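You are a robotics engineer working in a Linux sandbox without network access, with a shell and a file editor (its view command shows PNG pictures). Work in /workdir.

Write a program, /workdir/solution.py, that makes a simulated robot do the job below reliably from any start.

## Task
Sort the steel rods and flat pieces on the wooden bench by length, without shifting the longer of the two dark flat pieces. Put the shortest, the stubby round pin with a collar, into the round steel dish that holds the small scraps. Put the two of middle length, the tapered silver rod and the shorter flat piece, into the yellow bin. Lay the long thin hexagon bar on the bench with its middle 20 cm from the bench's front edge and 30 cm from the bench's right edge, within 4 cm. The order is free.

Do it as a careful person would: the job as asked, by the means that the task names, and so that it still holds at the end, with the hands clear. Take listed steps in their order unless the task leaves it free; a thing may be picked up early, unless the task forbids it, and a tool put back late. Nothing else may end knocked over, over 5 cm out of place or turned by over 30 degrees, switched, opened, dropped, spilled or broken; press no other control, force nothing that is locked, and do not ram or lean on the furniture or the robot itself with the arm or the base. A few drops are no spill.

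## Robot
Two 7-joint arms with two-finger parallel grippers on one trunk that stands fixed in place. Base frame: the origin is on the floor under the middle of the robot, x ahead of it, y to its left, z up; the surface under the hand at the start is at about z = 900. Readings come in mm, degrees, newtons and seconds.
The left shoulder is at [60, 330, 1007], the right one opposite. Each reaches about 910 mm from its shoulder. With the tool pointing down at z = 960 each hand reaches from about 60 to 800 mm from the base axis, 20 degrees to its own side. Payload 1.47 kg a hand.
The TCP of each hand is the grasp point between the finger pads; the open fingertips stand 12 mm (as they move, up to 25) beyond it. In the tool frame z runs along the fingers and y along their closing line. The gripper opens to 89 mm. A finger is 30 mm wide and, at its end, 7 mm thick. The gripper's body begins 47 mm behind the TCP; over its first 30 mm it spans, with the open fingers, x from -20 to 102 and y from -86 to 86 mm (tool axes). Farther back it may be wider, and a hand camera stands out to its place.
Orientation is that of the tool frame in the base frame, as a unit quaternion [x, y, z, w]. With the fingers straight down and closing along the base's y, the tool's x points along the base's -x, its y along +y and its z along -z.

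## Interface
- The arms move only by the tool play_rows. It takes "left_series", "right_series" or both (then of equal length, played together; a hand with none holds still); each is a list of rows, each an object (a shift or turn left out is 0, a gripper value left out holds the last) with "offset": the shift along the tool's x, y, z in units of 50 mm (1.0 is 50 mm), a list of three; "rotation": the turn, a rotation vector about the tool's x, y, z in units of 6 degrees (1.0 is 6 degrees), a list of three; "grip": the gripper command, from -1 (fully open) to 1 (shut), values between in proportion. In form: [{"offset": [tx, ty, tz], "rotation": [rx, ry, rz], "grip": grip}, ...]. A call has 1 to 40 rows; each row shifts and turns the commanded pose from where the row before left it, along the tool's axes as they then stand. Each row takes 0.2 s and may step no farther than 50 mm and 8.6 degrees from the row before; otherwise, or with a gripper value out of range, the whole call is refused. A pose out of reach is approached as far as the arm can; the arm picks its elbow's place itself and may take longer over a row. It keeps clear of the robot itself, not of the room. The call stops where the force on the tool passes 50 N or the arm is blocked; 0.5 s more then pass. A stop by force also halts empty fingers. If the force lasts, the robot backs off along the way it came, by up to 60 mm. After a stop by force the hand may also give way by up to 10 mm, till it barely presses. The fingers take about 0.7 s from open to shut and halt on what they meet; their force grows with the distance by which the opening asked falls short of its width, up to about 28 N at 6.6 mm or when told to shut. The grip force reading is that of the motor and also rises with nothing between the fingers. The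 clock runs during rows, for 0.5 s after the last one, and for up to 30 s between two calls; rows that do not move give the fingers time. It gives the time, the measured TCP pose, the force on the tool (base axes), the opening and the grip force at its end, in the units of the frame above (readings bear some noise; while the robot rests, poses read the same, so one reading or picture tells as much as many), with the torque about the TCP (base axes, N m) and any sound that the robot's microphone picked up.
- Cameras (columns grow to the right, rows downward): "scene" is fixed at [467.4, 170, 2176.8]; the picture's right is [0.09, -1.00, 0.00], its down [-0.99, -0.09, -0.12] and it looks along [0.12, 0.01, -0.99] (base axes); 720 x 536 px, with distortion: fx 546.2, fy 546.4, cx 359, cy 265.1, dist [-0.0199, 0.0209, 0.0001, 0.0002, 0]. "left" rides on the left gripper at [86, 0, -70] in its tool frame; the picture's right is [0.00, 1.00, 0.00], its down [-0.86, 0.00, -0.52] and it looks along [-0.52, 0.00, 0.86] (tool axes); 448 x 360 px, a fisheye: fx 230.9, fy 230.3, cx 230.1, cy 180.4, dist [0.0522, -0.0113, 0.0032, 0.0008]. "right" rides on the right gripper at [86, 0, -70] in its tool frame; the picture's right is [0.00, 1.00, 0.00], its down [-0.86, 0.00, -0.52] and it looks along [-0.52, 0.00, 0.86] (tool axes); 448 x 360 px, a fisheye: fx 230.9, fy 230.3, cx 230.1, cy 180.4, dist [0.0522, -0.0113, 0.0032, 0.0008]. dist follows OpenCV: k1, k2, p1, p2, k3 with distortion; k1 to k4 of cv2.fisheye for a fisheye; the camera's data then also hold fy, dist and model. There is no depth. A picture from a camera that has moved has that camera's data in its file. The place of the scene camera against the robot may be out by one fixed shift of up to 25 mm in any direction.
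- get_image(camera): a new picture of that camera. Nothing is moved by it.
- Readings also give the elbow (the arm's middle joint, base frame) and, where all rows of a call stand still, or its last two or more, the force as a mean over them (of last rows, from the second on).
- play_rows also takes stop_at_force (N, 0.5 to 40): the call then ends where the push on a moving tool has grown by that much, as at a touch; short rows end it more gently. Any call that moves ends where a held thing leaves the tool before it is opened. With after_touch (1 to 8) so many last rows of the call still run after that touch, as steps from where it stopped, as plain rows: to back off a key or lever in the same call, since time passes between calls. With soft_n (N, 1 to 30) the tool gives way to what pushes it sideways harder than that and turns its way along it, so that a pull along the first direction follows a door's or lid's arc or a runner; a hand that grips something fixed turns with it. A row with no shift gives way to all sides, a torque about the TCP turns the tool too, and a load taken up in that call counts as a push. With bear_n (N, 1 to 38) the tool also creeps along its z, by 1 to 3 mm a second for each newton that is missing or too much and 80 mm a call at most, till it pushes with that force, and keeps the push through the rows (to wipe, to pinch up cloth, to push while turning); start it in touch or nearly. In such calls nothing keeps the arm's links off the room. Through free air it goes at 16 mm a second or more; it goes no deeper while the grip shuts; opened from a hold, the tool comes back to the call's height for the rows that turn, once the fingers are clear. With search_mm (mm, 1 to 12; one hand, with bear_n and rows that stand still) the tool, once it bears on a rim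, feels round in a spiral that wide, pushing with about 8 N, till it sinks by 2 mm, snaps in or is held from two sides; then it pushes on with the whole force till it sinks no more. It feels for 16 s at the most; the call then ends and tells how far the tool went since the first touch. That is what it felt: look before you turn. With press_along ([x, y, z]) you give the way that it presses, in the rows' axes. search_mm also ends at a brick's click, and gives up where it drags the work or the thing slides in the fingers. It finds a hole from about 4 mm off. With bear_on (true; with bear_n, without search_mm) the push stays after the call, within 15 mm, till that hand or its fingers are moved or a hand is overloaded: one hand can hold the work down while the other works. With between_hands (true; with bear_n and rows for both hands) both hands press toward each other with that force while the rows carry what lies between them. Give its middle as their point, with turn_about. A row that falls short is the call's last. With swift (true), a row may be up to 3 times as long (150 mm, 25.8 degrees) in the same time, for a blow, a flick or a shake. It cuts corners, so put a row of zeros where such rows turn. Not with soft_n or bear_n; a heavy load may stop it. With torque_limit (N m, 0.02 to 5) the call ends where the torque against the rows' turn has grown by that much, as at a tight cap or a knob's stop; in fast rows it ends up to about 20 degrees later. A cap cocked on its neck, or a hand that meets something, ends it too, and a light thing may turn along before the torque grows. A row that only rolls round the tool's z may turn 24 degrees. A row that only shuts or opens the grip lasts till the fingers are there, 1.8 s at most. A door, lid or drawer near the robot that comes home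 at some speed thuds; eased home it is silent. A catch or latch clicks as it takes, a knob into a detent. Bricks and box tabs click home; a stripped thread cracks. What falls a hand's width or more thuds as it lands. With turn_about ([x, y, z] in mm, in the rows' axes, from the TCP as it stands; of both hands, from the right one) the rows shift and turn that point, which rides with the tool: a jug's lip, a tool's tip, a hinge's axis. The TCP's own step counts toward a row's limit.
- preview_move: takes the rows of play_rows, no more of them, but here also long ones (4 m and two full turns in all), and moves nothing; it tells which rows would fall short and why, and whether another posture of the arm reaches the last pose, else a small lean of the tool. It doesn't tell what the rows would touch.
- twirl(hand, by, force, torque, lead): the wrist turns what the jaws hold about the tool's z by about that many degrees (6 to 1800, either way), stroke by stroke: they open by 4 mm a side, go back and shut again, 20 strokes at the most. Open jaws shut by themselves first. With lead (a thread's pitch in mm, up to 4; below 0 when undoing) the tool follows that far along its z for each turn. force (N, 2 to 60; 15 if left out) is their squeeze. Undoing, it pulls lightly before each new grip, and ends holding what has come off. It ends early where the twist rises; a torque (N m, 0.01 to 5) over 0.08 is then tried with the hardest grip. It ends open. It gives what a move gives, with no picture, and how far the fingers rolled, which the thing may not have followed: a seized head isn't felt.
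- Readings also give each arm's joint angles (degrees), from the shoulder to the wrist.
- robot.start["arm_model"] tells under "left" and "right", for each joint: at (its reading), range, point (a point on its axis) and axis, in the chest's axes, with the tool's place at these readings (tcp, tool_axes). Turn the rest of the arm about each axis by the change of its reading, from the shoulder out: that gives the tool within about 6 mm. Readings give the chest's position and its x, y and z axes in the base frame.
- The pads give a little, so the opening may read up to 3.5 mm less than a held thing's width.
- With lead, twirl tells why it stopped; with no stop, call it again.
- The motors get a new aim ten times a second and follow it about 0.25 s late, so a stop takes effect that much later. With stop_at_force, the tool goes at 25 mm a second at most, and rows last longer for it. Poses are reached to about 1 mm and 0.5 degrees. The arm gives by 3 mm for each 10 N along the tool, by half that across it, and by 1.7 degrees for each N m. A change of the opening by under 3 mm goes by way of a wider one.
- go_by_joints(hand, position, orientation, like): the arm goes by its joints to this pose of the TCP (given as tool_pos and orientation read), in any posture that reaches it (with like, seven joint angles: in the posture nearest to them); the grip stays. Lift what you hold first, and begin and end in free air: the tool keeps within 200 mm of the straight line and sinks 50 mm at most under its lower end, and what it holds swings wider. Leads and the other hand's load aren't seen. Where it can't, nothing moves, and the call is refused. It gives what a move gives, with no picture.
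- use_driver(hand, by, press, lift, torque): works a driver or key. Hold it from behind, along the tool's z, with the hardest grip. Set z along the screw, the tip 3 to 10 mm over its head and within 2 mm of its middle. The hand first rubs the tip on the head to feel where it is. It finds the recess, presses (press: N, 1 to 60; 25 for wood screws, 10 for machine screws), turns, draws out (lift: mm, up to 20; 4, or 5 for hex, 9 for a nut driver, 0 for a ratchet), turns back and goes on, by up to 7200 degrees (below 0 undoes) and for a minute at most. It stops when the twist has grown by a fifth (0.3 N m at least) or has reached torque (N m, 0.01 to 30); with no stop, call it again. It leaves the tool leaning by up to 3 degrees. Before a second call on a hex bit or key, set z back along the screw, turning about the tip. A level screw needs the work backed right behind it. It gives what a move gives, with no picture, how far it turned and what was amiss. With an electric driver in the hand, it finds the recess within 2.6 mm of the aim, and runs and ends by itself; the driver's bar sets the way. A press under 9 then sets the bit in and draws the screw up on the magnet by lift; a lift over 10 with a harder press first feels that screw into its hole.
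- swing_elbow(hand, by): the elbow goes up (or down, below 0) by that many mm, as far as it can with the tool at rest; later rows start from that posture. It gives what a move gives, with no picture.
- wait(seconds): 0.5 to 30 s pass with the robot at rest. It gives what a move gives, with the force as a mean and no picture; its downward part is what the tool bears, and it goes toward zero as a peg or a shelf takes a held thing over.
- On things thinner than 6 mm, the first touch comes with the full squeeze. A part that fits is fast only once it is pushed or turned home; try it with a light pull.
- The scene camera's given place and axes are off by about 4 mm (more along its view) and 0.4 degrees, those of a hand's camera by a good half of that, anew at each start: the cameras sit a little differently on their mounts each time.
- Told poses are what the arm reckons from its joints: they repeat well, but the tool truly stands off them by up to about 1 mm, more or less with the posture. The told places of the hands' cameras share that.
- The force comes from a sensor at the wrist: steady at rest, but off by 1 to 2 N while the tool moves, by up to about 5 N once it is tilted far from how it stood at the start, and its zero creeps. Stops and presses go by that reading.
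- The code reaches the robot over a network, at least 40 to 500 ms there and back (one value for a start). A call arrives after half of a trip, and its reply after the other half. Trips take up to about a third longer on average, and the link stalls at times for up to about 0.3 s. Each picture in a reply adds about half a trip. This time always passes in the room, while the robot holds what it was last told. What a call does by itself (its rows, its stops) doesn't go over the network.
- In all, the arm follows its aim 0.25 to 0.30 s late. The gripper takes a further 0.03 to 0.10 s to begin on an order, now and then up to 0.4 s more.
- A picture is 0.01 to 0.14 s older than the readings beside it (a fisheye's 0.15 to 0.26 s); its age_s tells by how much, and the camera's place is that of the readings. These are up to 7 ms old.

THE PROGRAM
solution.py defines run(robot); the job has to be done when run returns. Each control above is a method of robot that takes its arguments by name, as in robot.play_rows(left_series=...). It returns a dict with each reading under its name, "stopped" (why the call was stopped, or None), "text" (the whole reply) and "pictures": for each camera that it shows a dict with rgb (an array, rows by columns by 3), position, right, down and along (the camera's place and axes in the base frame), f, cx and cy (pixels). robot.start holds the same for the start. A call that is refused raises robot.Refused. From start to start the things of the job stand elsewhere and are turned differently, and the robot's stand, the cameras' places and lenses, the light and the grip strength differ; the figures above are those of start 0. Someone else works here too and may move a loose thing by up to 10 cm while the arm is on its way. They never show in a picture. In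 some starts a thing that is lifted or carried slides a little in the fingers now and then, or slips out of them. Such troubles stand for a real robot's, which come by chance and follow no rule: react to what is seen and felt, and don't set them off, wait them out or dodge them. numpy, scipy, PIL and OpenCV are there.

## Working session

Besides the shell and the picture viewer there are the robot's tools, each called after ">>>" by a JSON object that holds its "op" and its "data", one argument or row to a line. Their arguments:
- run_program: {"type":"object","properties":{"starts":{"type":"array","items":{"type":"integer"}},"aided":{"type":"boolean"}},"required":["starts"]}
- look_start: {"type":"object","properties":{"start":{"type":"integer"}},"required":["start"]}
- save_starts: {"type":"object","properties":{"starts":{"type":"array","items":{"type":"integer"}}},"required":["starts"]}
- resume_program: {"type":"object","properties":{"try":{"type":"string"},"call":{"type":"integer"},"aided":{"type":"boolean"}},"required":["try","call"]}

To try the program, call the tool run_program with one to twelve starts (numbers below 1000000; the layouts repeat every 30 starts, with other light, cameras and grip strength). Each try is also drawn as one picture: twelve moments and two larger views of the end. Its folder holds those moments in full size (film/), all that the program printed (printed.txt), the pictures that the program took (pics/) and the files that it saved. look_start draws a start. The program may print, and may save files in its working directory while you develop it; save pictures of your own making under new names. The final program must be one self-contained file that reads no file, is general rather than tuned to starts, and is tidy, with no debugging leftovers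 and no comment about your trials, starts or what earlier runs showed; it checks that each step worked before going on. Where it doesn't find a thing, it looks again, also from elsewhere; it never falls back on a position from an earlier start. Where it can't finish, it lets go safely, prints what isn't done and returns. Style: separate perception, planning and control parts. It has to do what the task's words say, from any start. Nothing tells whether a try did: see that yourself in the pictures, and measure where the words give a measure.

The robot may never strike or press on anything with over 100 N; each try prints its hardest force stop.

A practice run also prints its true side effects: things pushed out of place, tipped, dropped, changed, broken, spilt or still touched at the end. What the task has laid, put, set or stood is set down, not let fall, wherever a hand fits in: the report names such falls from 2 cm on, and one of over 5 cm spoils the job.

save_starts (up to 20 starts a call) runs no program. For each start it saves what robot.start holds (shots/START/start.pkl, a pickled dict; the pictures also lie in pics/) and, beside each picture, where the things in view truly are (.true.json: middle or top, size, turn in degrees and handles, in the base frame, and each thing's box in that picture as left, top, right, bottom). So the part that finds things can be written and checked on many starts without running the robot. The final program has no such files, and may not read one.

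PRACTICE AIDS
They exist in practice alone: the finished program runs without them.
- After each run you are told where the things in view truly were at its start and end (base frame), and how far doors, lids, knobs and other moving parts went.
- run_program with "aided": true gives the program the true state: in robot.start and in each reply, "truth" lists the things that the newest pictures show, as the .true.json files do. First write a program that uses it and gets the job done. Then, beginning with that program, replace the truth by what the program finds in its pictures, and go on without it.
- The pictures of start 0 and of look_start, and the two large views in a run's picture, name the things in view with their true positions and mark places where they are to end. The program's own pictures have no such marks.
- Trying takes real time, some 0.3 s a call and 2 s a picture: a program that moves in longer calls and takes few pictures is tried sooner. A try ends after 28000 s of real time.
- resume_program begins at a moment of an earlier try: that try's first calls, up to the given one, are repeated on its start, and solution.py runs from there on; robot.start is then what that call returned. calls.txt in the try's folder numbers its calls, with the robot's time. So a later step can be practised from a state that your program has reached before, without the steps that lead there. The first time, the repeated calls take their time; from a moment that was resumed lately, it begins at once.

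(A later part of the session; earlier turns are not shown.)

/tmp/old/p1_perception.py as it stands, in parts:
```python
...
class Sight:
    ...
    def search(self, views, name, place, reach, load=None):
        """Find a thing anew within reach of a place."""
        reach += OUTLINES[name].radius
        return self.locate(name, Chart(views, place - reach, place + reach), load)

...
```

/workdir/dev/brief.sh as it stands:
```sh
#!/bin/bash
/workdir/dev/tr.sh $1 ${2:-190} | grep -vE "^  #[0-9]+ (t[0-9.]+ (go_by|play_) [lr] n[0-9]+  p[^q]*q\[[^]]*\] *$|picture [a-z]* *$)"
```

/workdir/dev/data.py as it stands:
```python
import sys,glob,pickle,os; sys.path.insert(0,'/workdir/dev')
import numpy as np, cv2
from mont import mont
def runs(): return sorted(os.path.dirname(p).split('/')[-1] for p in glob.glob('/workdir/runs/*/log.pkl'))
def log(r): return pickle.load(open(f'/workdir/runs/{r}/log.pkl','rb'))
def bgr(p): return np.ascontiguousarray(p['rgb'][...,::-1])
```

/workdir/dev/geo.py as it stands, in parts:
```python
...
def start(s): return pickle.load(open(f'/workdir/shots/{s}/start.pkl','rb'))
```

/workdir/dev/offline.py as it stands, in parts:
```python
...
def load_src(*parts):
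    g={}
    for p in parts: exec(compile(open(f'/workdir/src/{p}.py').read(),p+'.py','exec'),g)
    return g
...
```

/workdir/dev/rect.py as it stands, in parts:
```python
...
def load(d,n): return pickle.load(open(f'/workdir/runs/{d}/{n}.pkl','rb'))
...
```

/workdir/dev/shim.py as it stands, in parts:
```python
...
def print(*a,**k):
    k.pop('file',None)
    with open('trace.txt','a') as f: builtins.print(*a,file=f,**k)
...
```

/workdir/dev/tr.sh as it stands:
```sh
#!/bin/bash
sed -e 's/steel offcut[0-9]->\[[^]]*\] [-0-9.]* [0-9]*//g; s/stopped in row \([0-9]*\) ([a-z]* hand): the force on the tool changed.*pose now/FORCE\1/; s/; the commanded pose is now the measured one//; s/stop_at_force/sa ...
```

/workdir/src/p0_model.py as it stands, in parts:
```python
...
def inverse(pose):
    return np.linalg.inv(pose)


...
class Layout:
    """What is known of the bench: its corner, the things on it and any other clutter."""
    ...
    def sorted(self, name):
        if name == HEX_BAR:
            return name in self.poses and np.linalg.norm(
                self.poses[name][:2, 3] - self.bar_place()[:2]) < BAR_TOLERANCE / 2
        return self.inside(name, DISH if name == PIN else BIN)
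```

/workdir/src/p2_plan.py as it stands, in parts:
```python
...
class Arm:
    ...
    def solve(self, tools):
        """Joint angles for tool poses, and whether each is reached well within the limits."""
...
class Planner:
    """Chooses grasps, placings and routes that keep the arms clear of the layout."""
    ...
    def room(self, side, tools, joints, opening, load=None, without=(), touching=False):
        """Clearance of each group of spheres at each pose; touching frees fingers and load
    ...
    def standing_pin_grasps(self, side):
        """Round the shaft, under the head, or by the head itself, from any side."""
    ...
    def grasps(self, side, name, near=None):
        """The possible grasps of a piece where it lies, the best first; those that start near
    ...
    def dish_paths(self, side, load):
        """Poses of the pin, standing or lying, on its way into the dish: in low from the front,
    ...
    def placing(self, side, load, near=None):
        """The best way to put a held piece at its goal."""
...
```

>>> {"op": "run_program", "data": {
  "starts": [57,58],
  "aided": true
}}

```text
start 57: the program ran to its end; ended at 149 s after 75 calls; force stops 0; side effects: none; picture: runs/023_start57/film.png
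truly, at the start (base frame, mm): locating pin middle [647.0, 102.0, 955.0], turned 73.0 degrees; scrap dish middle [901.0, 57.0, 921.0], turned 109.0 degrees; drift pin middle [431.0, -194.0, 914.0], turned -177.0 degrees; offcut bin middle [613.0, 289.0, 962.0], turned 25.0 degrees; sawn flat bar middle [603.0, -91.0, 912.0], turned -90.0 degrees; hexagon bar middle [570.0, -240.0, 910.0], turned -180.0 degrees; fitting bench top top [675.0, -120.0, 900.0], turned -90.0 degrees; flat bar middle [570.0, -60.0, 904.0], turned -180.0 degrees
truly, at the end (base frame, mm): locating pin middle [647.0, 102.0, 955.0], turned 73.0 degrees; scrap dish middle [901.0, 57.0, 921.0], turned 109.0 degrees; drift pin middle [431.0, -194.0, 914.0], turned -177.0 degrees; offcut bin middle [613.0, 289.0, 962.0], turned 25.0 degrees; sawn flat bar middle [612.0, 289.0, 909.0], turned -65.0 degrees; hexagon bar middle [570.0, -240.0, 910.0], turned -180.0 degrees; fitting bench top top [675.0, -120.0, 900.0], turned -90.0 degrees; flat bar middle [570.0, -60.0, 904.0], turned 180.0 degrees; vice jaw middle [355.0, 620.0, 970.0], slid to -0.0 (shut 0.0, open 80.0); vice screw bar middle [280.0, 620.0, 946.0], turned to -0.0 degrees (shut 0.0, open 200.0)
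truly, parts that move: vice jaw slides from 0 (shut) to 80 (open) mm: -0 at the start, -0 to -0 on the way, -0 at the end; vice screw bar turns from 0 (shut) to 200 (open) degrees: -0 at the start, -0 to -0 on the way, -0 at the end
PLAN shorter flat piece left final 4.87 tilt 14
PLAN tapered rod left final 4.47 tilt 7
Looking again: the tapered rod was not met as planned.
Not done: the collared pin was not seen at its goal.
Done: the shorter flat piece is at its goal.
Not done: the tapered rod was not seen at its goal.
Not done: the hexagon bar was not seen at its goal.

start 58: the program ran to its end; ended at 154 s after 75 calls; force stops 0; side effects: none; picture: runs/023_start58/film.png
truly, at the start (base frame, mm): locating pin middle [490.0, 220.0, 955.0], turned 101.0 degrees; scrap dish middle [802.0, 192.0, 921.0], turned -98.0 degrees; drift pin middle [400.0, 70.0, 914.0], turned -90.0 degrees; offcut bin middle [554.0, 393.0, 962.0], turned 177.0 degrees; sawn flat bar middle [503.0, 9.0, 912.0], turned -90.0 degrees; hexagon bar middle [467.0, -233.0, 910.0], turned -153.0 degrees; fitting bench top top [575.0, -20.0, 900.0], turned -90.0 degrees; flat bar middle [470.0, 40.0, 904.0], turned 180.0 degrees; lid middle [750.0, -60.0, 1019.0], turned 180.0 degrees
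truly, at the end (base frame, mm): locating pin middle [490.0, 220.0, 955.0], turned 101.0 degrees; scrap dish middle [802.0, 192.0, 921.0], turned -98.0 degrees; drift pin middle [400.0, 70.0, 914.0], turned -90.0 degrees; offcut bin middle [554.0, 393.0, 962.0], turned 177.0 degrees; sawn flat bar middle [503.0, 9.0, 912.0], turned -90.0 degrees; hexagon bar middle [467.0, -233.0, 910.0], turned -153.0 degrees; fitting bench top top [575.0, -20.0, 900.0], turned -90.0 degrees; flat bar middle [470.0, 40.0, 904.0], turned 180.0 degrees; vice jaw middle [255.0, 720.0, 970.0], slid to -0.0 (shut 0.0, open 80.0); vice screw bar middle [180.0, 720.0, 946.0], turned to -0.0 degrees (shut 0.0, open 200.0)
truly, parts that move: vice jaw slides from 0 (shut) to 80 (open) mm: -0 at the start, -0 to -0 on the way, -0 at the end; vice screw bar turns from 0 (shut) to 200 (open) degrees: -0 at the start, -0 to -0 on the way, -0 at the end
PLAN collared pin left final 2.65 tilt 40
Looking again: the collared pin was not met as planned.
Not done: the collared pin was not seen at its goal.
Not done: the shorter flat piece was not seen at its goal.
Not done: the tapered rod was not seen at its goal.
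Not done: the hexagon bar was not seen at its goal.
```

```bash
cd /workdir; dev/brief.sh 023_start57 260; echo; dev/brief.sh 023_start58 260
```

```text
    [0] find_bench 0.2s [ 349.5 -746.5  900. ]
    [1] survey 23.9s 12 views; MISSING []
        yellow  [614. 289. 964.] -65/0 s0.64 err[0.4 1.7 1.4]
        longer  [571. -60. 904.] -0/0 s0.63 err[0.8 0.2 0. ]
        scrap d [904.  57. 921.] -0/0 s0.64 err[ 3.2 -0.1  0. ]
        hexagon [ 572. -241.  910.] -0/0 s0.63 err[ 1.6 -1.1 -0.5]
        shorter [604. -91. 914.] 90/3 s0.78 err[ 0.8 -0.1  1.7]
        tapered [ 432. -194.  915.] -178/4 s0.66 err[ 1.3 -0.2  1. ]
        collare [648. 102. 955.] 165/0 s0.62 err[0.6 0.3 0. ]
PLAN shorter flat piece left final 4.87 tilt 14
    [2] confirm 0.2s True shorter [601. -91. 914.] 90/3 s0.91 err[-1.9 -0.2  1.9]
  #45 t91.0 play_ l n14 {'saf': 4.0} p[601.5, -99.9, 930.5] w56.0 F[0.5, 1.2, 0.2] q[ 34  41   2  67  11  64 -59] 
    [3] confirm 0.2s True shorter [601. -90. 915.] 90/3 s0.92 err[-2.1  0.8  2.5]
  #48 t94.9 play_ l n6  p[601.4, -99.9, 970.3] w30.1 F[0.5, 0.8, -5] q[ 34  40   2  62  10  70 -57]  sawn flat bar->[601, -91, 952] -90.0 4
    [4] in_hand 0.1s [-12.4   0.   14.2] was [-12.4   0.   14.2] shorter [601. -91. 954.] 90/3 s0.89 err[ 0.3 -0.2  1.5]
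    weight 5.40 lever [ 5.6 11.1] expected [-0.1  8.7]
  #50 t97.3 play_ l n4  p[601.6, -99.5, 1040.7] w30.1 F[0.2, 0.5, -4.7] q[ 33  44   3  44  10  84 -55]  sawn flat bar->[601, -91, 1022] -90.0 4
  #51 t102.0 play_ l n20  p[615.8, 286.3, 1102.7] w30.1 F[0.2, -1, -4.7] q[ 12  20  -9  69   0  93 -61]  sawn flat bar->[610, 299, 1088] -65.0 20
    [5] in_hand 0.1s [-12.4   0.   14.2] was [-12.4   0.   14.2] shorter [ 610.  298. 1089.] 115/20 s0.85 err[ 0.3 -0.8  1.1]
    [6] in_place 0.0s True yellow  [614. 287. 964.] -65/0 s0.89 err[-0.1 -0.2  1.4]
  #54 t111.7 play_ l n36 {'saf': 4.0} p[616.6, 282.9, 939.8] w30.1 F[0.8, 0.9, -5.4] q[  8  13  -9 108  22  54 -78]  sawn flat bar->[613, 290, 921] -65.0 0
  #55 t113.9 play_ l n23 {'saf': 2.5} p[616.7, 282.2, 933.4] w30.1 F[0.4, 0.8, -5] q[  8  14  -8 108  22  53 -78] FORCE7 li sawn flat bar->[613, 289, 915] -65.0 0
  #56 t115.1 wait l n0  p[616.9, 282.1, 933.7] w30.1 F[0.4, 0.8, -5.2] q[  8  14  -8 108  22  53 -78] 
    touch 6.0
  #58 t117.3 wait l n0  p[616.3, 282.2, 933.3] w30.1 F[0.6, 0.7, -0.8] q[  8  14  -8 108  22  53 -78] 
  #60 t119.5 wait l n0  p[616.3, 282.2, 933.2] w30.1 F[0.5, 0.4, 2.4] q[  8  14  -8 108  22  53 -78] 
  #61 t121.8 play_ l n1  p[616.3, 282.2, 933.2] w33.7 F[0.4, 0.5, -0.1] q[  8  14  -8 108  22  53 -78]  sawn flat bar->[612, 289, 909] -65.0 0
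    [7] confirm 0.2s True shorter [611. 289. 916.] 115/0 s0.96 err[-0.9 -0.2  7. ]
PLAN tapered rod left final 4.47 tilt 7
    [8] confirm 0.3s True tapered [ 431. -193.  915.] -177/3 s0.61 err[0.  1.2 1.3]
  #70 t141.3 play_ l n14 {'saf': 4.0} p[478.5, -190.7, 927.9] w45.5 F[0, -0.2, 0.2] q[  51   39    3   68   -8   69 -121] 
    [9] confirm 0.2s False tapered [ 431. -193.  915.] -177/3 s0.35 err[0.  1.2 1.3]
Looking again: the tapered rod was not met as planned.
Not done: the collared pin was not seen at its goal.
Done: the shorter flat piece is at its goal.
Not done: the tapered rod was not seen at its goal.
Not done: the hexagon bar was not seen at its goal.

    [0] find_bench 0.2s [ 250.5 -650.5  900. ]
    [1] survey 19.3s 8 views; MISSING []
        yellow  [557. 394. 963.] 87/0 s0.65 err[ 2.6 -0.7  1. ]
        longer  [471.  42. 904.] -0/0 s0.70 err[ 1.2  1.5 -0. ]
        scrap d [805. 195. 921.] 0/0 s0.64 err[2.9 2.6 0. ]
        hexagon [ 468. -232.  910.] 27/0 s0.63 err[ 1.3  0.6 -0.5]
        shorter [505.  10. 913.] 90/4 s0.79 err[1.5 1.1 1.4]
        tapered [402.  72. 914.] -91/0 s0.70 err[2.1 2.4 0. ]
        collare [493. 223. 955.] -102/0 s0.63 err[3.1 3.1 0. ]
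PLAN collared pin left final 2.65 tilt 40
    [2] confirm 0.3s True collare [492. 223. 955.] -102/0 s0.73 err[2.3 2.6 0.3]
  #36 t79.7 play_ l n17 {'saf': 4.0} p[481.2, 220.2, 944] w58.1 F[-2.5, -0.5, 2.2] q[ 11 -21   5 154 -57  18  78] 
    [3] confirm 0.2s False collare [492. 223. 955.] -102/0 s0.39 err[2.3 2.6 0.3]
Looking again: the collared pin was not met as planned.
    [4] survey 21.0s 11 views; MISSING []
        yellow  [558. 397. 964.] 87/0 s0.66 err[3.5 1.7 1.5]
        longer  [471.  42. 904.] -0/0 s0.71 err[ 1.3  1.5 -0. ]
        scrap d [806. 193. 921.] 0/0 s0.58 err[4.4 1.1 0. ]
        hexagon [ 467. -232.  910.] 27/0 s0.63 err[ 0.5  1.  -0.5]
        shorter [504.  10. 913.] 90/5 s0.79 err[1.4 0.7 1.2]
        tapered [401.  72. 914.] -90/0 s0.66 err[0.9 1.6 0. ]
        collare [492. 222. 955.] -102/0 s0.62 err[2.4 2.1 0.3]
Not done: the collared pin was not seen at its goal.
Not done: the shorter flat piece was not seen at its goal.
Not done: the tapered rod was not seen at its goal.
Not done: the hexagon bar was not seen at its goal.
```

```bash
cd /workdir; cat dev/ov.py | head -40; cat > dev/why.py <<'E'
import sys; sys.path.insert(0,'/workdir/dev')
from offline import *; import numpy as np, pickle
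from scipy import ndimage
np.set_printoptions(suppress=True,precision=1,linewidth=170)
g=load_src('p0_model','p1_perception','p2_plan'); globals().update(g)
def layout(r,i):
    e=pickle.load(open(f'/workdir/runs/{r}/log.pkl','rb'))[i]; L=Layout(); L.corner=e['corner']; L.poses=dict(e['after'])
    if e['clutter'] is not None: L.clutter=(L.corner,10.,ndimage.distance_transform_edt(~e['clutter'])*10-5)
    return L,e
if __name__=='__main__':
    L,e=layout(sys.argv[1],int(sys.argv[2])); d=start(int(sys.argv[1].split('start')[1])%30); arms={h:Arm(d,h) for h in SIDES}; P=Planner(arms,L)
    lab,n=ndimage.label(e['clutter'])
    for s in ndimage.find_objects(lab): print('clutter',[(L.corner[k]+10*s[k].start,L.corner[k]+10*s[k].stop) for k in range(3)])
    for clutter in (L.clutter,None):
      L.clutter=clutter
      for side in SIDES:
        gs=P.grasps(side,PIN); print(side,len(gs),[ (round(x.cost,1),round(np.degrees(np.arccos(-x.tool[2,2]))),x.load.width) for x in gs[:12]])
        seen={}
        for x in P.standing_pin_grasps(side):
            k=x.load.hold.round(2).tobytes()
            if k in seen: continue
            ok=any(y.load.hold.round(2).tobytes()==k for y in gs)
            pl=P.placing(side,x.load); seen[k]=pl
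            opts=[np.array(p)@inverse(x.load.hold) for p,c in P.dish_paths(side,x.load)][::2]
            info=[]
            for p in opts:
                j,good=arms[side].solve(p); info.append((good.all(),j[:,3].min(),P.room(side,p,j,x.load.width,x.load,touching=True).min(axis=0)))
            b=max(info,key=lambda i:(i[0],i[2].min()))
            print('  ',round(np.degrees(np.arccos(-x.tool[2,2]))),x.load.width,x.tool[2,3]-900,'graspable',ok,None if pl is None else round(pl.cost,1),b)
E
OMP_NUM_THREADS=1 python dev/why.py 023_start57 1; OMP_NUM_THREADS=1 python dev/plantest.py 27
```

```text
import sys; sys.path.insert(0,'/workdir/dev')
from data import *
from offline import *
g=load_src('p0_model','p1_perception'); globals().update(g)
np.set_printoptions(suppress=True,precision=1,linewidth=170)
def truths(p): return {NAMES[n]:true_pose(g,t) for n,t in p['truth'].items() if n in NAMES}
def up(p,s=2,gm=1.6): return cv2.resize((255*(bgr(p)/255.)**(1/gm)).astype(np.uint8),None,fx=s,fy=s,interpolation=cv2.INTER_CUBIC)
def draw(im,v,name,pose,s=2,col=(0,255,0)):
    P,_,_=OUTLINES[name].edges(carry(inverse(pose),v.eye[None])[0])
    for u in (v.pixels(carry(pose,P))+.5)*s-.5:
        if np.abs(u).max()<5000: cv2.circle(im,tuple(int(round(a*8)) for a in u),7,col,-1,cv2.LINE_AA,3)
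    return im
def crop(im,v,pose,name,s,m=20):
    u=v.pixels(carry(pose,OUTLINES[name].points))*s; a=np.maximum(u.min(0)-m,0).astype(int); b=(u.max(0)+m).astype(int)
    return im[a[1]:b[1],a[0]:b[0]]
clutter [(np.float64(349.5), np.float64(489.5)), (np.float64(513.5), np.float64(743.5)), (np.float64(900.0), np.float64(1060.0))]
clutter [(np.float64(779.5), np.float64(819.5)), (np.float64(233.5), np.float64(263.5)), (np.float64(1020.0), np.float64(1060.0))]
clutter [(np.float64(779.5), np.float64(869.5)), (np.float64(233.5), np.float64(383.5)), (np.float64(900.0), np.float64(1050.0))]
clutter [(np.float64(789.5), np.float64(909.5)), (np.float64(-226.5), np.float64(-86.5)), (np.float64(900.0), np.float64(1060.0))]
clutter [(np.float64(799.5), np.float64(969.5)), (np.float64(-416.5), np.float64(-286.5)), (np.float64(900.0), np.float64(1060.0))]
clutter [(np.float64(799.5), np.float64(809.5)), (np.float64(263.5), np.float64(283.5)), (np.float64(1050.0), np.float64(1060.0))]
clutter [(np.float64(809.5), np.float64(819.5)), (np.float64(-326.5), np.float64(-316.5)), (np.float64(1050.0), np.float64(1060.0))]
clutter [(np.float64(809.5), np.float64(859.5)), (np.float64(263.5), np.float64(293.5)), (np.float64(1040.0), np.float64(1060.0))]
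clutter [(np.float64(819.5), np.float64(869.5)), (np.float64(-326.5), np.float64(-286.5)), (np.float64(1000.0), np.float64(1060.0))]
clutter [(np.float64(819.5), np.float64(829.5)), (np.float64(233.5), np.float64(243.5)), (np.float64(1010.0), np.float64(1020.0))]
clutter [(np.float64(829.5), np.float64(839.5)), (np.float64(-216.5), np.float64(-206.5)), (np.float64(1050.0), np.float64(1060.0))]
clutter [(np.float64(839.5), np.float64(859.5)), (np.float64(-226.5), np.float64(-216.5)), (np.float64(1020.0), np.float64(1040.0))]
clutter [(np.float64(889.5), np.float64(899.5)), (np.float64(-206.5), np.float64(-196.5)), (np.float64(910.0), np.float64(940.0))]
clutter [(np.float64(899.5), np.float64(909.5)), (np.float64(-416.5), np.float64(-406.5)), (np.float64(970.0), np.float64(980.0))]
clutter [(np.float64(899.5), np.float64(909.5)), (np.float64(-186.5), np.float64(-176.5)), (np.float64(910.0), np.float64(920.0))]
left 97 [(np.float64(1.0), 20, 36.0), (np.float64(1.0), 20, 36.0), (np.float64(1.0), 20, 36.0), (np.float64(1.0), 20, 36.0), (np.float64(1.0), 20, 36.0), (np.float64(1.0), 20, 36.0), (np.float64(1.2), 20, 36.0), (np.float64(1.2), 20, 36.0), (np.float64(1.2), 20, 36.0), (np.float64(1.2), 20, 36.0), (np.float64(1.4), 20, 36.0), (np.float64(1.4), 20, 36.0)]
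   40 25.0 43.00000108758468 graspable True None (np.False_, np.float64(14.938566156987076), array([27.1, 29.4, 10.2, 21. , 10. ]))
   40 25.0 55.00000108758468 graspable True None (np.False_, np.float64(29.727252653265225), array([34.3, 39.5, -1.8, 30.4, 10. ]))
   45 25.0 43.00000108758468 graspable True None (np.False_, np.float64(27.592056772047023), array([26.6, 27.8,  9.2, 16.8, 10. ]))
   45 25.0 55.00000108758468 graspable True None (np.False_, np.float64(26.68516971983236), array([35.6, 38.9, -2.7, 25.4, 10. ]))
   50 25.0 43.00000108758468 graspable True None (np.False_, np.float64(23.20009556135092), array([26.9, 26.3, 10.8, 18.5, 10. ]))
   50 25.0 55.00000108758468 graspable True None (np.False_, np.float64(12.678713497359961), array([36.3, 37.2,  0.1,  5.5, 10. ]))
   55 25.0 43.00000108758468 graspable True None (np.True_, np.float64(41.44576032645799), array([ 27.8,  23.8,  15. , -20.6,  10. ]))
   55 25.0 55.00000108758468 graspable True None (np.True_, np.float64(40.40987096944723), array([ 37.2,  35.5,   5.6, -10.7,  10. ]))
   60 25.0 43.00000108758468 graspable True None (np.True_, np.float64(39.49378761961757), array([ 28.8,  18.8,  21.9, -21.2,  10. ]))
   60 25.0 55.00000108758468 graspable True None (np.True_, np.float64(38.95409237940743), array([ 38.1,  30.8,  13.8, -12.5,  10. ]))
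   65 25.0 43.00000108758468 graspable True None (np.False_, np.float64(31.60450161803787), array([ 30. ,  13.7,  15.4, -10.1,  10. ]))
   65 25.0 55.00000108758468 graspable True None (np.False_, np.float64(30.79917073364196), array([37.3, 25.7, 21.6, -4.8, 10. ]))
   0 36.0 100.00000108758468 graspable True None (np.False_, np.float64(16.245064584301204), array([ 60.1, -41. , -68. ,  38. ,  10. ]))
   20 36.0 99.69846419151418 graspable True None (np.False_, np.float64(16.245064584301204), array([ 59.1, -14.4, -31.2,  38. ,  10. ]))
   35 36.0 99.09576130902963 graspable True None (np.False_, np.float64(21.401987914191835), array([ 58.9,   4.4, -26.8,  38. ,  10. ]))
   45 36.0 98.53553499351744 graspable True None (np.False_, np.float64(20.58900534501365), array([ 59. ,  22.4, -29.4,  38. ,  10. ]))
   55 36.0 97.86788326933993 graspable True None (np.False_, np.float64(34.75360104749871), array([ 59.1,  41.2, -25. ,  20.3,  10. ]))
   62 36.0 97.3473589015141 graspable True None (np.True_, np.float64(39.583054544046554), array([ 59.4,  60.4, -20.3,  17.3,  10. ]))
right 156 [(np.float64(0.7), 45, 25.0), (np.float64(0.7), 45, 25.0), (np.float64(0.7), 40, 25.0), (np.float64(0.7), 40, 25.0), (np.float64(0.7), 40, 25.0), (np.float64(0.7), 40, 25.0), (np.float64(0.7), 40, 25.0), (np.float64(0.7), 40, 25.0), (np.float64(0.8), 45, 25.0), (np.float64(0.8), 45, 25.0), (np.float64(0.8), 40, 25.0), (np.float64(0.8), 40, 25.0)]
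   40 25.0 43.00000108758468 graspable True None (np.False_, np.float64(24.412987455817305), array([27.1, 29.4, 10.2, 38. , 10. ]))
   40 25.0 55.00000108758468 graspable True None (np.False_, np.float64(25.797209909485385), array([34.3, 39.5, -1.8, 38. , 10. ]))
   45 25.0 43.00000108758468 graspable True None (np.False_, np.float64(7.6089748107407935), array([26.6, 27.8,  9.2, 37.5, 10. ]))
   45 25.0 55.00000108758468 graspable True None (np.False_, np.float64(25.334370462930146), array([35.6, 38.9, -2.7, 38. , 10. ]))
   50 25.0 43.00000108758468 graspable True None (np.False_, np.float64(28.70621293658539), array([26.9, 26.3, 10.9, 38. , 10. ]))
   50 25.0 55.00000108758468 graspable True None (np.False_, np.float64(27.52427872725886), array([36.3, 37.2,  0.1, 38. , 10. ]))
   55 25.0 43.00000108758468 graspable True None (np.False_, np.float64(33.334188394902085), array([27.8, 23.8, 15.4, 38. , 10. ]))
   55 25.0 55.00000108758468 graspable True None (np.False_, np.float64(31.209623084084903), array([37.2, 35.5,  6.2, 38. , 10. ]))
   60 25.0 43.00000108758468 graspable True None (np.False_, np.float64(0.5252231036047377), array([28.8, 18.8, 21.9, -6.9, 10. ]))
   60 25.0 55.00000108758468 graspable True None (np.False_, np.float64(38.18730681292634), array([38.1, 30.8, 13.8, 38. , 10. ]))
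   65 25.0 43.00000108758468 graspable True None (np.False_, np.float64(14.413638706492979), array([30. , 13.7, 15.4, -2.4, 10. ]))
   65 25.0 55.00000108758468 graspable True None (np.False_, np.float64(11.888273420946508), array([37.3, 25.7, 16.8, -4.1, 10. ]))
   0 36.0 100.00000108758468 graspable False None (np.False_, np.float64(16.245064584301204), array([ 60.1, -41. , -68. ,  38. ,  10. ]))
   20 36.0 99.69846419151418 graspable True None (np.False_, np.float64(16.24506458430119), array([ 59.1, -14.4, -31.2,  38. ,  10. ]))
   35 36.0 99.09576130902963 graspable True None (np.False_, np.float64(19.22326974646396), array([ 58.9,   2.2, -26.8,  38. ,  10. ]))
   45 36.0 98.53553499351744 graspable True None (np.False_, np.float64(2.856048370408658), array([ 59. ,  26. , -29.4,  38. ,  10. ]))
   55 36.0 97.86788326933993 graspable True None (np.False_, np.float64(34.21353232219789), array([ 59.1,  37.9, -25. ,  38. ,  10. ]))
   62 36.0 97.3473589015141 graspable True None (np.False_, np.float64(32.91851868553056), array([ 59.4,  60.7, -20.3,  38. ,  10. ]))
left 97 [(np.float64(1.0), 20, 36.0), (np.float64(1.0), 20, 36.0), (np.float64(1.0), 20, 36.0), (np.float64(1.0), 20, 36.0), (np.float64(1.0), 20, 36.0), (np.float64(1.0), 20, 36.0), (np.float64(1.2), 20, 36.0), (np.float64(1.2), 20, 36.0), (np.float64(1.2), 20, 36.0), (np.float64(1.2), 20, 36.0), (np.float64(1.4), 20, 36.0), (np.float64(1.4), 20, 36.0)]
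   40 25.0 43.00000108758468 graspable True None (np.False_, np.float64(14.938566156987076), array([27.1, 29.4, 10.2, 21. , 10. ]))
   40 25.0 55.00000108758468 graspable True None (np.False_, np.float64(29.727252653265225), array([34.3, 39.5, -1.8, 30.4, 10. ]))
   45 25.0 43.00000108758468 graspable True None (np.False_, np.float64(27.592056772047023), array([26.6, 27.8,  9.2, 16.8, 10. ]))
   45 25.0 55.00000108758468 graspable True None (np.False_, np.float64(26.68516971983236), array([35.6, 38.9, -2.7, 25.4, 10. ]))
   50 25.0 43.00000108758468 graspable True None (np.False_, np.float64(23.20009556135092), array([26.9, 26.3, 10.8, 18.5, 10. ]))
   50 25.0 55.00000108758468 graspable True None (np.False_, np.float64(12.678713497359961), array([36.3, 37.2,  0.1,  5.5, 10. ]))
   55 25.0 43.00000108758468 graspable True None (np.True_, np.float64(41.44576032645799), array([ 27.8,  23.8,  15. , -20.6,  10. ]))
   55 25.0 55.00000108758468 graspable True None (np.True_, np.float64(40.40987096944723), array([ 37.2,  35.5,   5.6, -10.7,  10. ]))
   60 25.0 43.00000108758468 graspable True None (np.True_, np.float64(39.49378761961757), array([ 28.8,  18.8,  21.9, -21.2,  10. ]))
   60 25.0 55.00000108758468 graspable True None (np.True_, np.float64(38.95409237940743), array([ 38.1,  30.8,  13.8, -12.5,  10. ]))
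   65 25.0 43.00000108758468 graspable True None (np.False_, np.float64(31.60450161803787), array([ 30. ,  13.7,  15.4, -10.1,  10. ]))
   65 25.0 55.00000108758468 graspable True None (np.False_, np.float64(30.79917073364196), array([37.3, 25.7, 21.6, -4.8, 10. ]))
   0 36.0 100.00000108758468 graspable True None (np.False_, np.float64(16.245064584301204), array([ 60.1, -41. , -68. ,  38. ,  10. ]))
   20 36.0 99.69846419151418 graspable True None (np.False_, np.float64(16.245064584301204), array([ 59.1, -14.4, -31.2,  38. ,  10. ]))
   35 36.0 99.09576130902963 graspable True None (np.False_, np.float64(21.401987914191835), array([ 58.9,   4.4, -26.8,  38. ,  10. ]))
   45 36.0 98.53553499351744 graspable True None (np.False_, np.float64(20.58900534501365), array([ 59. ,  22.4, -29.4,  38. ,  10. ]))
   55 36.0 97.86788326933993 graspable True None (np.False_, np.float64(34.75360104749871), array([ 59.1,  41.2, -25. ,  20.3,  10. ]))
   62 36.0 97.3473589015141 graspable True None (np.True_, np.float64(39.583054544046554), array([ 59.4,  60.4, -20.3,  17.3,  10. ]))
right 156 [(np.float64(0.7), 45, 25.0), (np.float64(0.7), 45, 25.0), (np.float64(0.7), 40, 25.0), (np.float64(0.7), 40, 25.0), (np.float64(0.7), 40, 25.0), (np.float64(0.7), 40, 25.0), (np.float64(0.7), 40, 25.0), (np.float64(0.7), 40, 25.0), (np.float64(0.8), 45, 25.0), (np.float64(0.8), 45, 25.0), (np.float64(0.8), 40, 25.0), (np.float64(0.8), 40, 25.0)]
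   40 25.0 43.00000108758468 graspable True None (np.False_, np.float64(24.412987455817305), array([27.1, 29.4, 10.2, 38. , 10. ]))
   40 25.0 55.00000108758468 graspable True None (np.False_, np.float64(25.797209909485385), array([34.3, 39.5, -1.8, 38. , 10. ]))
   45 25.0 43.00000108758468 graspable True None (np.False_, np.float64(7.6089748107407935), array([26.6, 27.8,  9.2, 37.5, 10. ]))
   45 25.0 55.00000108758468 graspable True None (np.False_, np.float64(25.334370462930146), array([35.6, 38.9, -2.7, 38. , 10. ]))
   50 25.0 43.00000108758468 graspable True None (np.False_, np.float64(28.70621293658539), array([26.9, 26.3, 10.9, 38. , 10. ]))
   50 25.0 55.00000108758468 graspable True None (np.False_, np.float64(27.52427872725886), array([36.3, 37.2,  0.1, 38. , 10. ]))
   55 25.0 43.00000108758468 graspable True None (np.False_, np.float64(33.334188394902085), array([27.8, 23.8, 15.4, 38. , 10. ]))
   55 25.0 55.00000108758468 graspable True None (np.False_, np.float64(31.209623084084903), array([37.2, 35.5,  6.2, 38. , 10. ]))
   60 25.0 43.00000108758468 graspable True None (np.False_, np.float64(0.4615361931934068), array([28.8, 18.8, 12.1, -6. , 10. ]))
   60 25.0 55.00000108758468 graspable True None (np.False_, np.float64(38.18730681292634), array([38.1, 30.8, 13.8, 38. , 10. ]))
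   65 25.0 43.00000108758468 graspable True None (np.False_, np.float64(14.413638706492979), array([30. , 13.7, 15.4, -2.4, 10. ]))
   65 25.0 55.00000108758468 graspable True None (np.False_, np.float64(11.888273420946508), array([37.3, 25.7, 16.8, -4.1, 10. ]))
   0 36.0 100.00000108758468 graspable False None (np.False_, np.float64(16.245064584301204), array([ 60.1, -41. , -68. ,  38. ,  10. ]))
   20 36.0 99.69846419151418 graspable True None (np.False_, np.float64(16.24506458430119), array([ 59.1, -14.4, -31.2,  38. ,  10. ]))
   35 36.0 99.09576130902963 graspable True None (np.False_, np.float64(19.22326974646396), array([ 58.9,   2.2, -26.8,  38. ,  10. ]))
   45 36.0 98.53553499351744 graspable True None (np.False_, np.float64(2.856048370408658), array([ 59. ,  26. , -29.4,  38. ,  10. ]))
   55 36.0 97.86788326933993 graspable True None (np.False_, np.float64(34.21353232219789), array([ 59.1,  37.9, -25. ,  38. ,  10. ]))
   62 36.0 97.3473589015141 graspable True None (np.False_, np.float64(32.91851868553056), array([ 59.4,  60.7, -20.3,  38. ,  10. ]))
27 [3, 3, 3, 3] col l g2.1 p9.4 t55 25/58 h112 | sho l g0.5 p5.3 t14 30/44 h201 | tap l g2.3 p2.7 t7 32/46 h211 | hex r g0.0 p0.9 t0 22/48 h71 5s
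```

View /workdir/runs/022_start58/film.png

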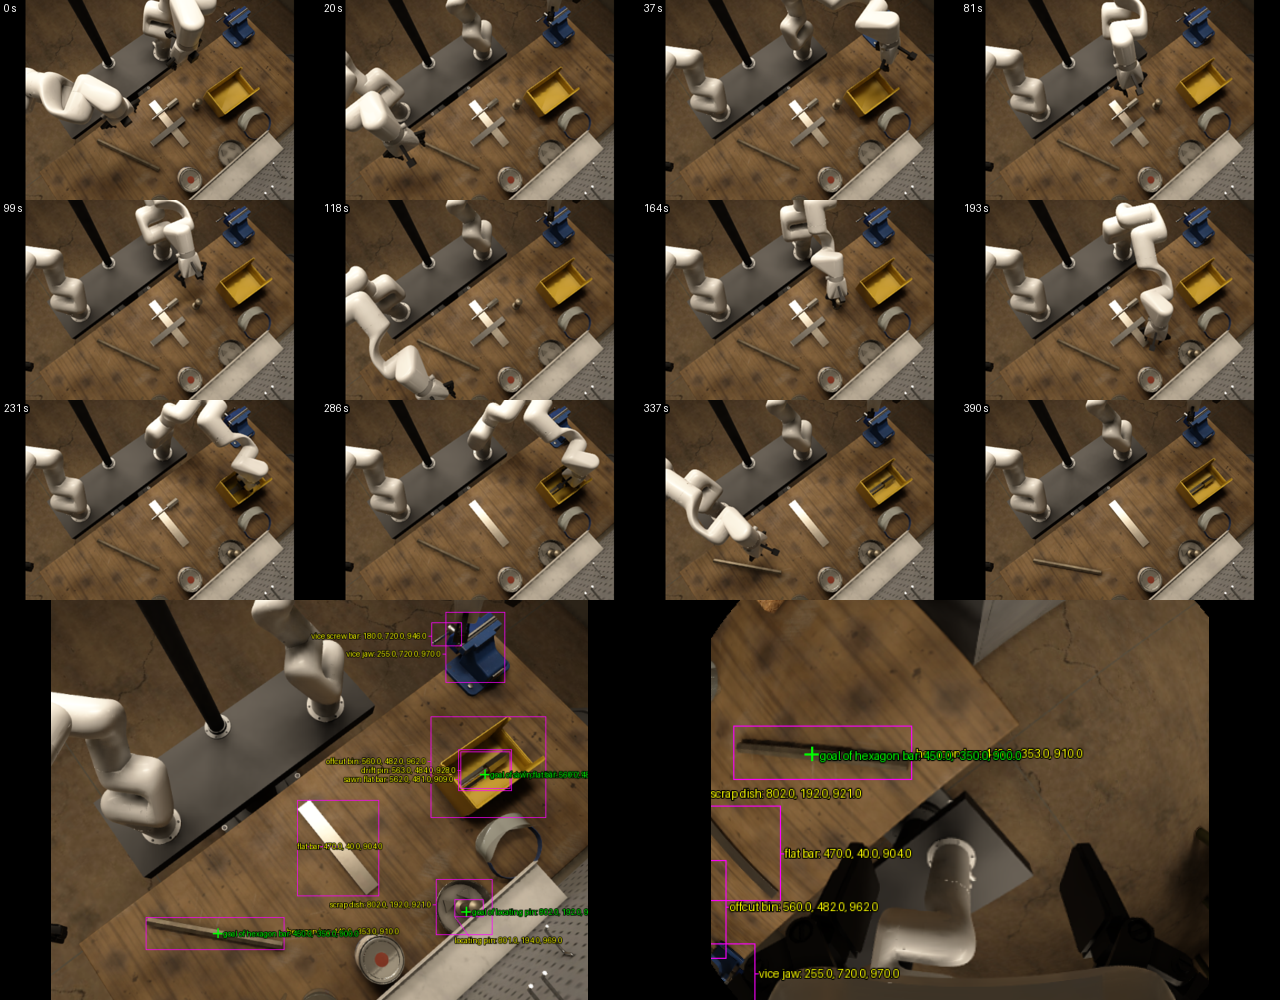

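```bash
cd /workdir; grep -l "scrap dish->" runs/*/trace.txt; grep -o "scrap dish->[^]]*]" runs/*/trace.txt | head -20; python - <<'E'
import glob,re,numpy as np
for f in sorted(glob.glob('runs/*/trace.txt')):
    P=[(l[:40],eval(m.group(1))) for l in open(f) for m in [re.search(r'offcut bin->(\[[^]]*\])',l)] if m]
    if P: print(f,[p for _,p in P][:8])
E
python - <<'E'
import pickle
d=pickle.load(open('/workdir/shots/10/start.pkl','rb'))['arm_model']['left']; print(d['range'])
E
```

```text
runs/008_start10/trace.txt [[529.0, 266.0, 962.0]]
runs/012_start15/trace.txt [[389.0, 467.0, 962.0]]
runs/013_start19/trace.txt [[491.0, 380.0, 962.0]]
runs/014_start25/trace.txt [[559.0, 468.0, 962.0]]
runs/015_start32/trace.txt [[569.0, 366.0, 962.0]]
runs/017_start40/trace.txt [[533.0, 268.0, 962.0]]
runs/018_start0/trace.txt [[563.0, 603.0, 962.0], [574.0, 591.0, 962.0]]
runs/018_start12/trace.txt [[467.0, 306.0, 962.0]]
runs/018_start2/trace.txt [[574.0, 360.0, 962.0]]
runs/018_start4/trace.txt [[566.0, 412.0, 962.0]]
runs/019_start0/trace.txt [[577.0, 599.0, 962.0], [573.0, 601.0, 962.0]]
runs/020_start8/trace.txt [[352.0, 431.0, 991.0], [352.0, 432.0, 991.0], [352.0, 432.0, 1052.0], [341.0, 377.0, 963.0]]
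[[-175.0, 175.0], [-116.0, 118.0], [-175.0, 175.0], [-3.0, 181.0], [-175.0, 175.0], [-95.0, 178.0], [-175.0, 175.0]]
```

```bash
cd /workdir; ls runs/022_start58/pics | head -40; ls runs/022_start58/film; head -45 runs/022_start58/calls.txt | tr '\n' ';'; python - <<'E'
import cv2,glob,numpy as np
fs=sorted(glob.glob('runs/022_start58/pics/*.png'))[3:15]
ims=[]
for f in fs:
    im=cv2.imread(f); im=cv2.resize((255*(im/255.)**.7).astype(np.uint8),(448,360)); cv2.putText(im,f.split('/')[-1],(5,20),0,.6,(0,255,0),2); ims.append(im)
cv2.imwrite('v/m.png',np.vstack([np.hstack(ims[i:i+4]) for i in range(0,12,4)]))
E
```

```text
000_left.json
000_left.png
000_right.json
000_right.png
000_scene.json
000_scene.png
007_left.json
007_left.png
011_left.json
011_left.png
017_right.json
017_right.png
021_right.json
021_right.png
024_right.json
024_right.png
027_right.json
027_right.png
033_left.json
033_left.png
037_left.json
037_left.png
043_left.json
043_left.png
046_left.json
046_left.png
052_left.json
052_left.png
055_left.json
055_left.png
059_left.json
059_left.png
063_left.json
063_left.png
065_left.json
065_left.png
068_left.json
068_left.png
074_right.json
074_right.png
00_0s.png
01_20s.png
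02_37s.png
03_81s.png
04_99s.png
05_118s.png
06_164s.png
07_193s.png
08_231s.png
09_286s.png
10_337s.png
11_390s.png
1 3.6 s go_by_joints;2 7.2 s go_by_joints;3 9.0 s go_by_joints;4 10.5 s go_by_joints;5 11.9 s go_by_joints;6 12.2 s get_image;7 14.0 s go_by_joints;8 15.5 s go_by_joints;9 15.7 s get_image;10 17.3 s go_by_joints;11 18.9 s go_by_joints;12 20.5 s go_by_joints;13 21.9 s go_by_joints;14 22.1 s get_image;15 23.9 s go_by_joints;16 25.5 s go_by_joints;17 25.7 s get_image;18 27.6 s go_by_joints;19 29.1 s go_by_joints;20 29.3 s get_image;21 32.0 s go_by_joints;22 32.2 s get_image;23 34.0 s go_by_joints;24 35.7 s go_by_joints;25 37.4 s go_by_joints;26 39.9 s go_by_joints;27 40.0 s get_image;28 41.8 s go_by_joints;29 44.0 s go_by_joints;30 44.3 s get_image;31 65.8 s go_by_joints;32 67.5 s go_by_joints;33 68.7 s play_rows;34 70.0 s play_rows;35 70.2 s get_image;36 75.3 s play_rows;37 75.5 s get_image;38 78.0 s play_rows;39 79.2 s play_rows;40 80.8 s go_by_joints;41 82.2 s play_rows;42 82.3 s get_image;43 84.3 s go_by_joints;44 85.8 s go_by_joints;45 86.0 s get_image;
```

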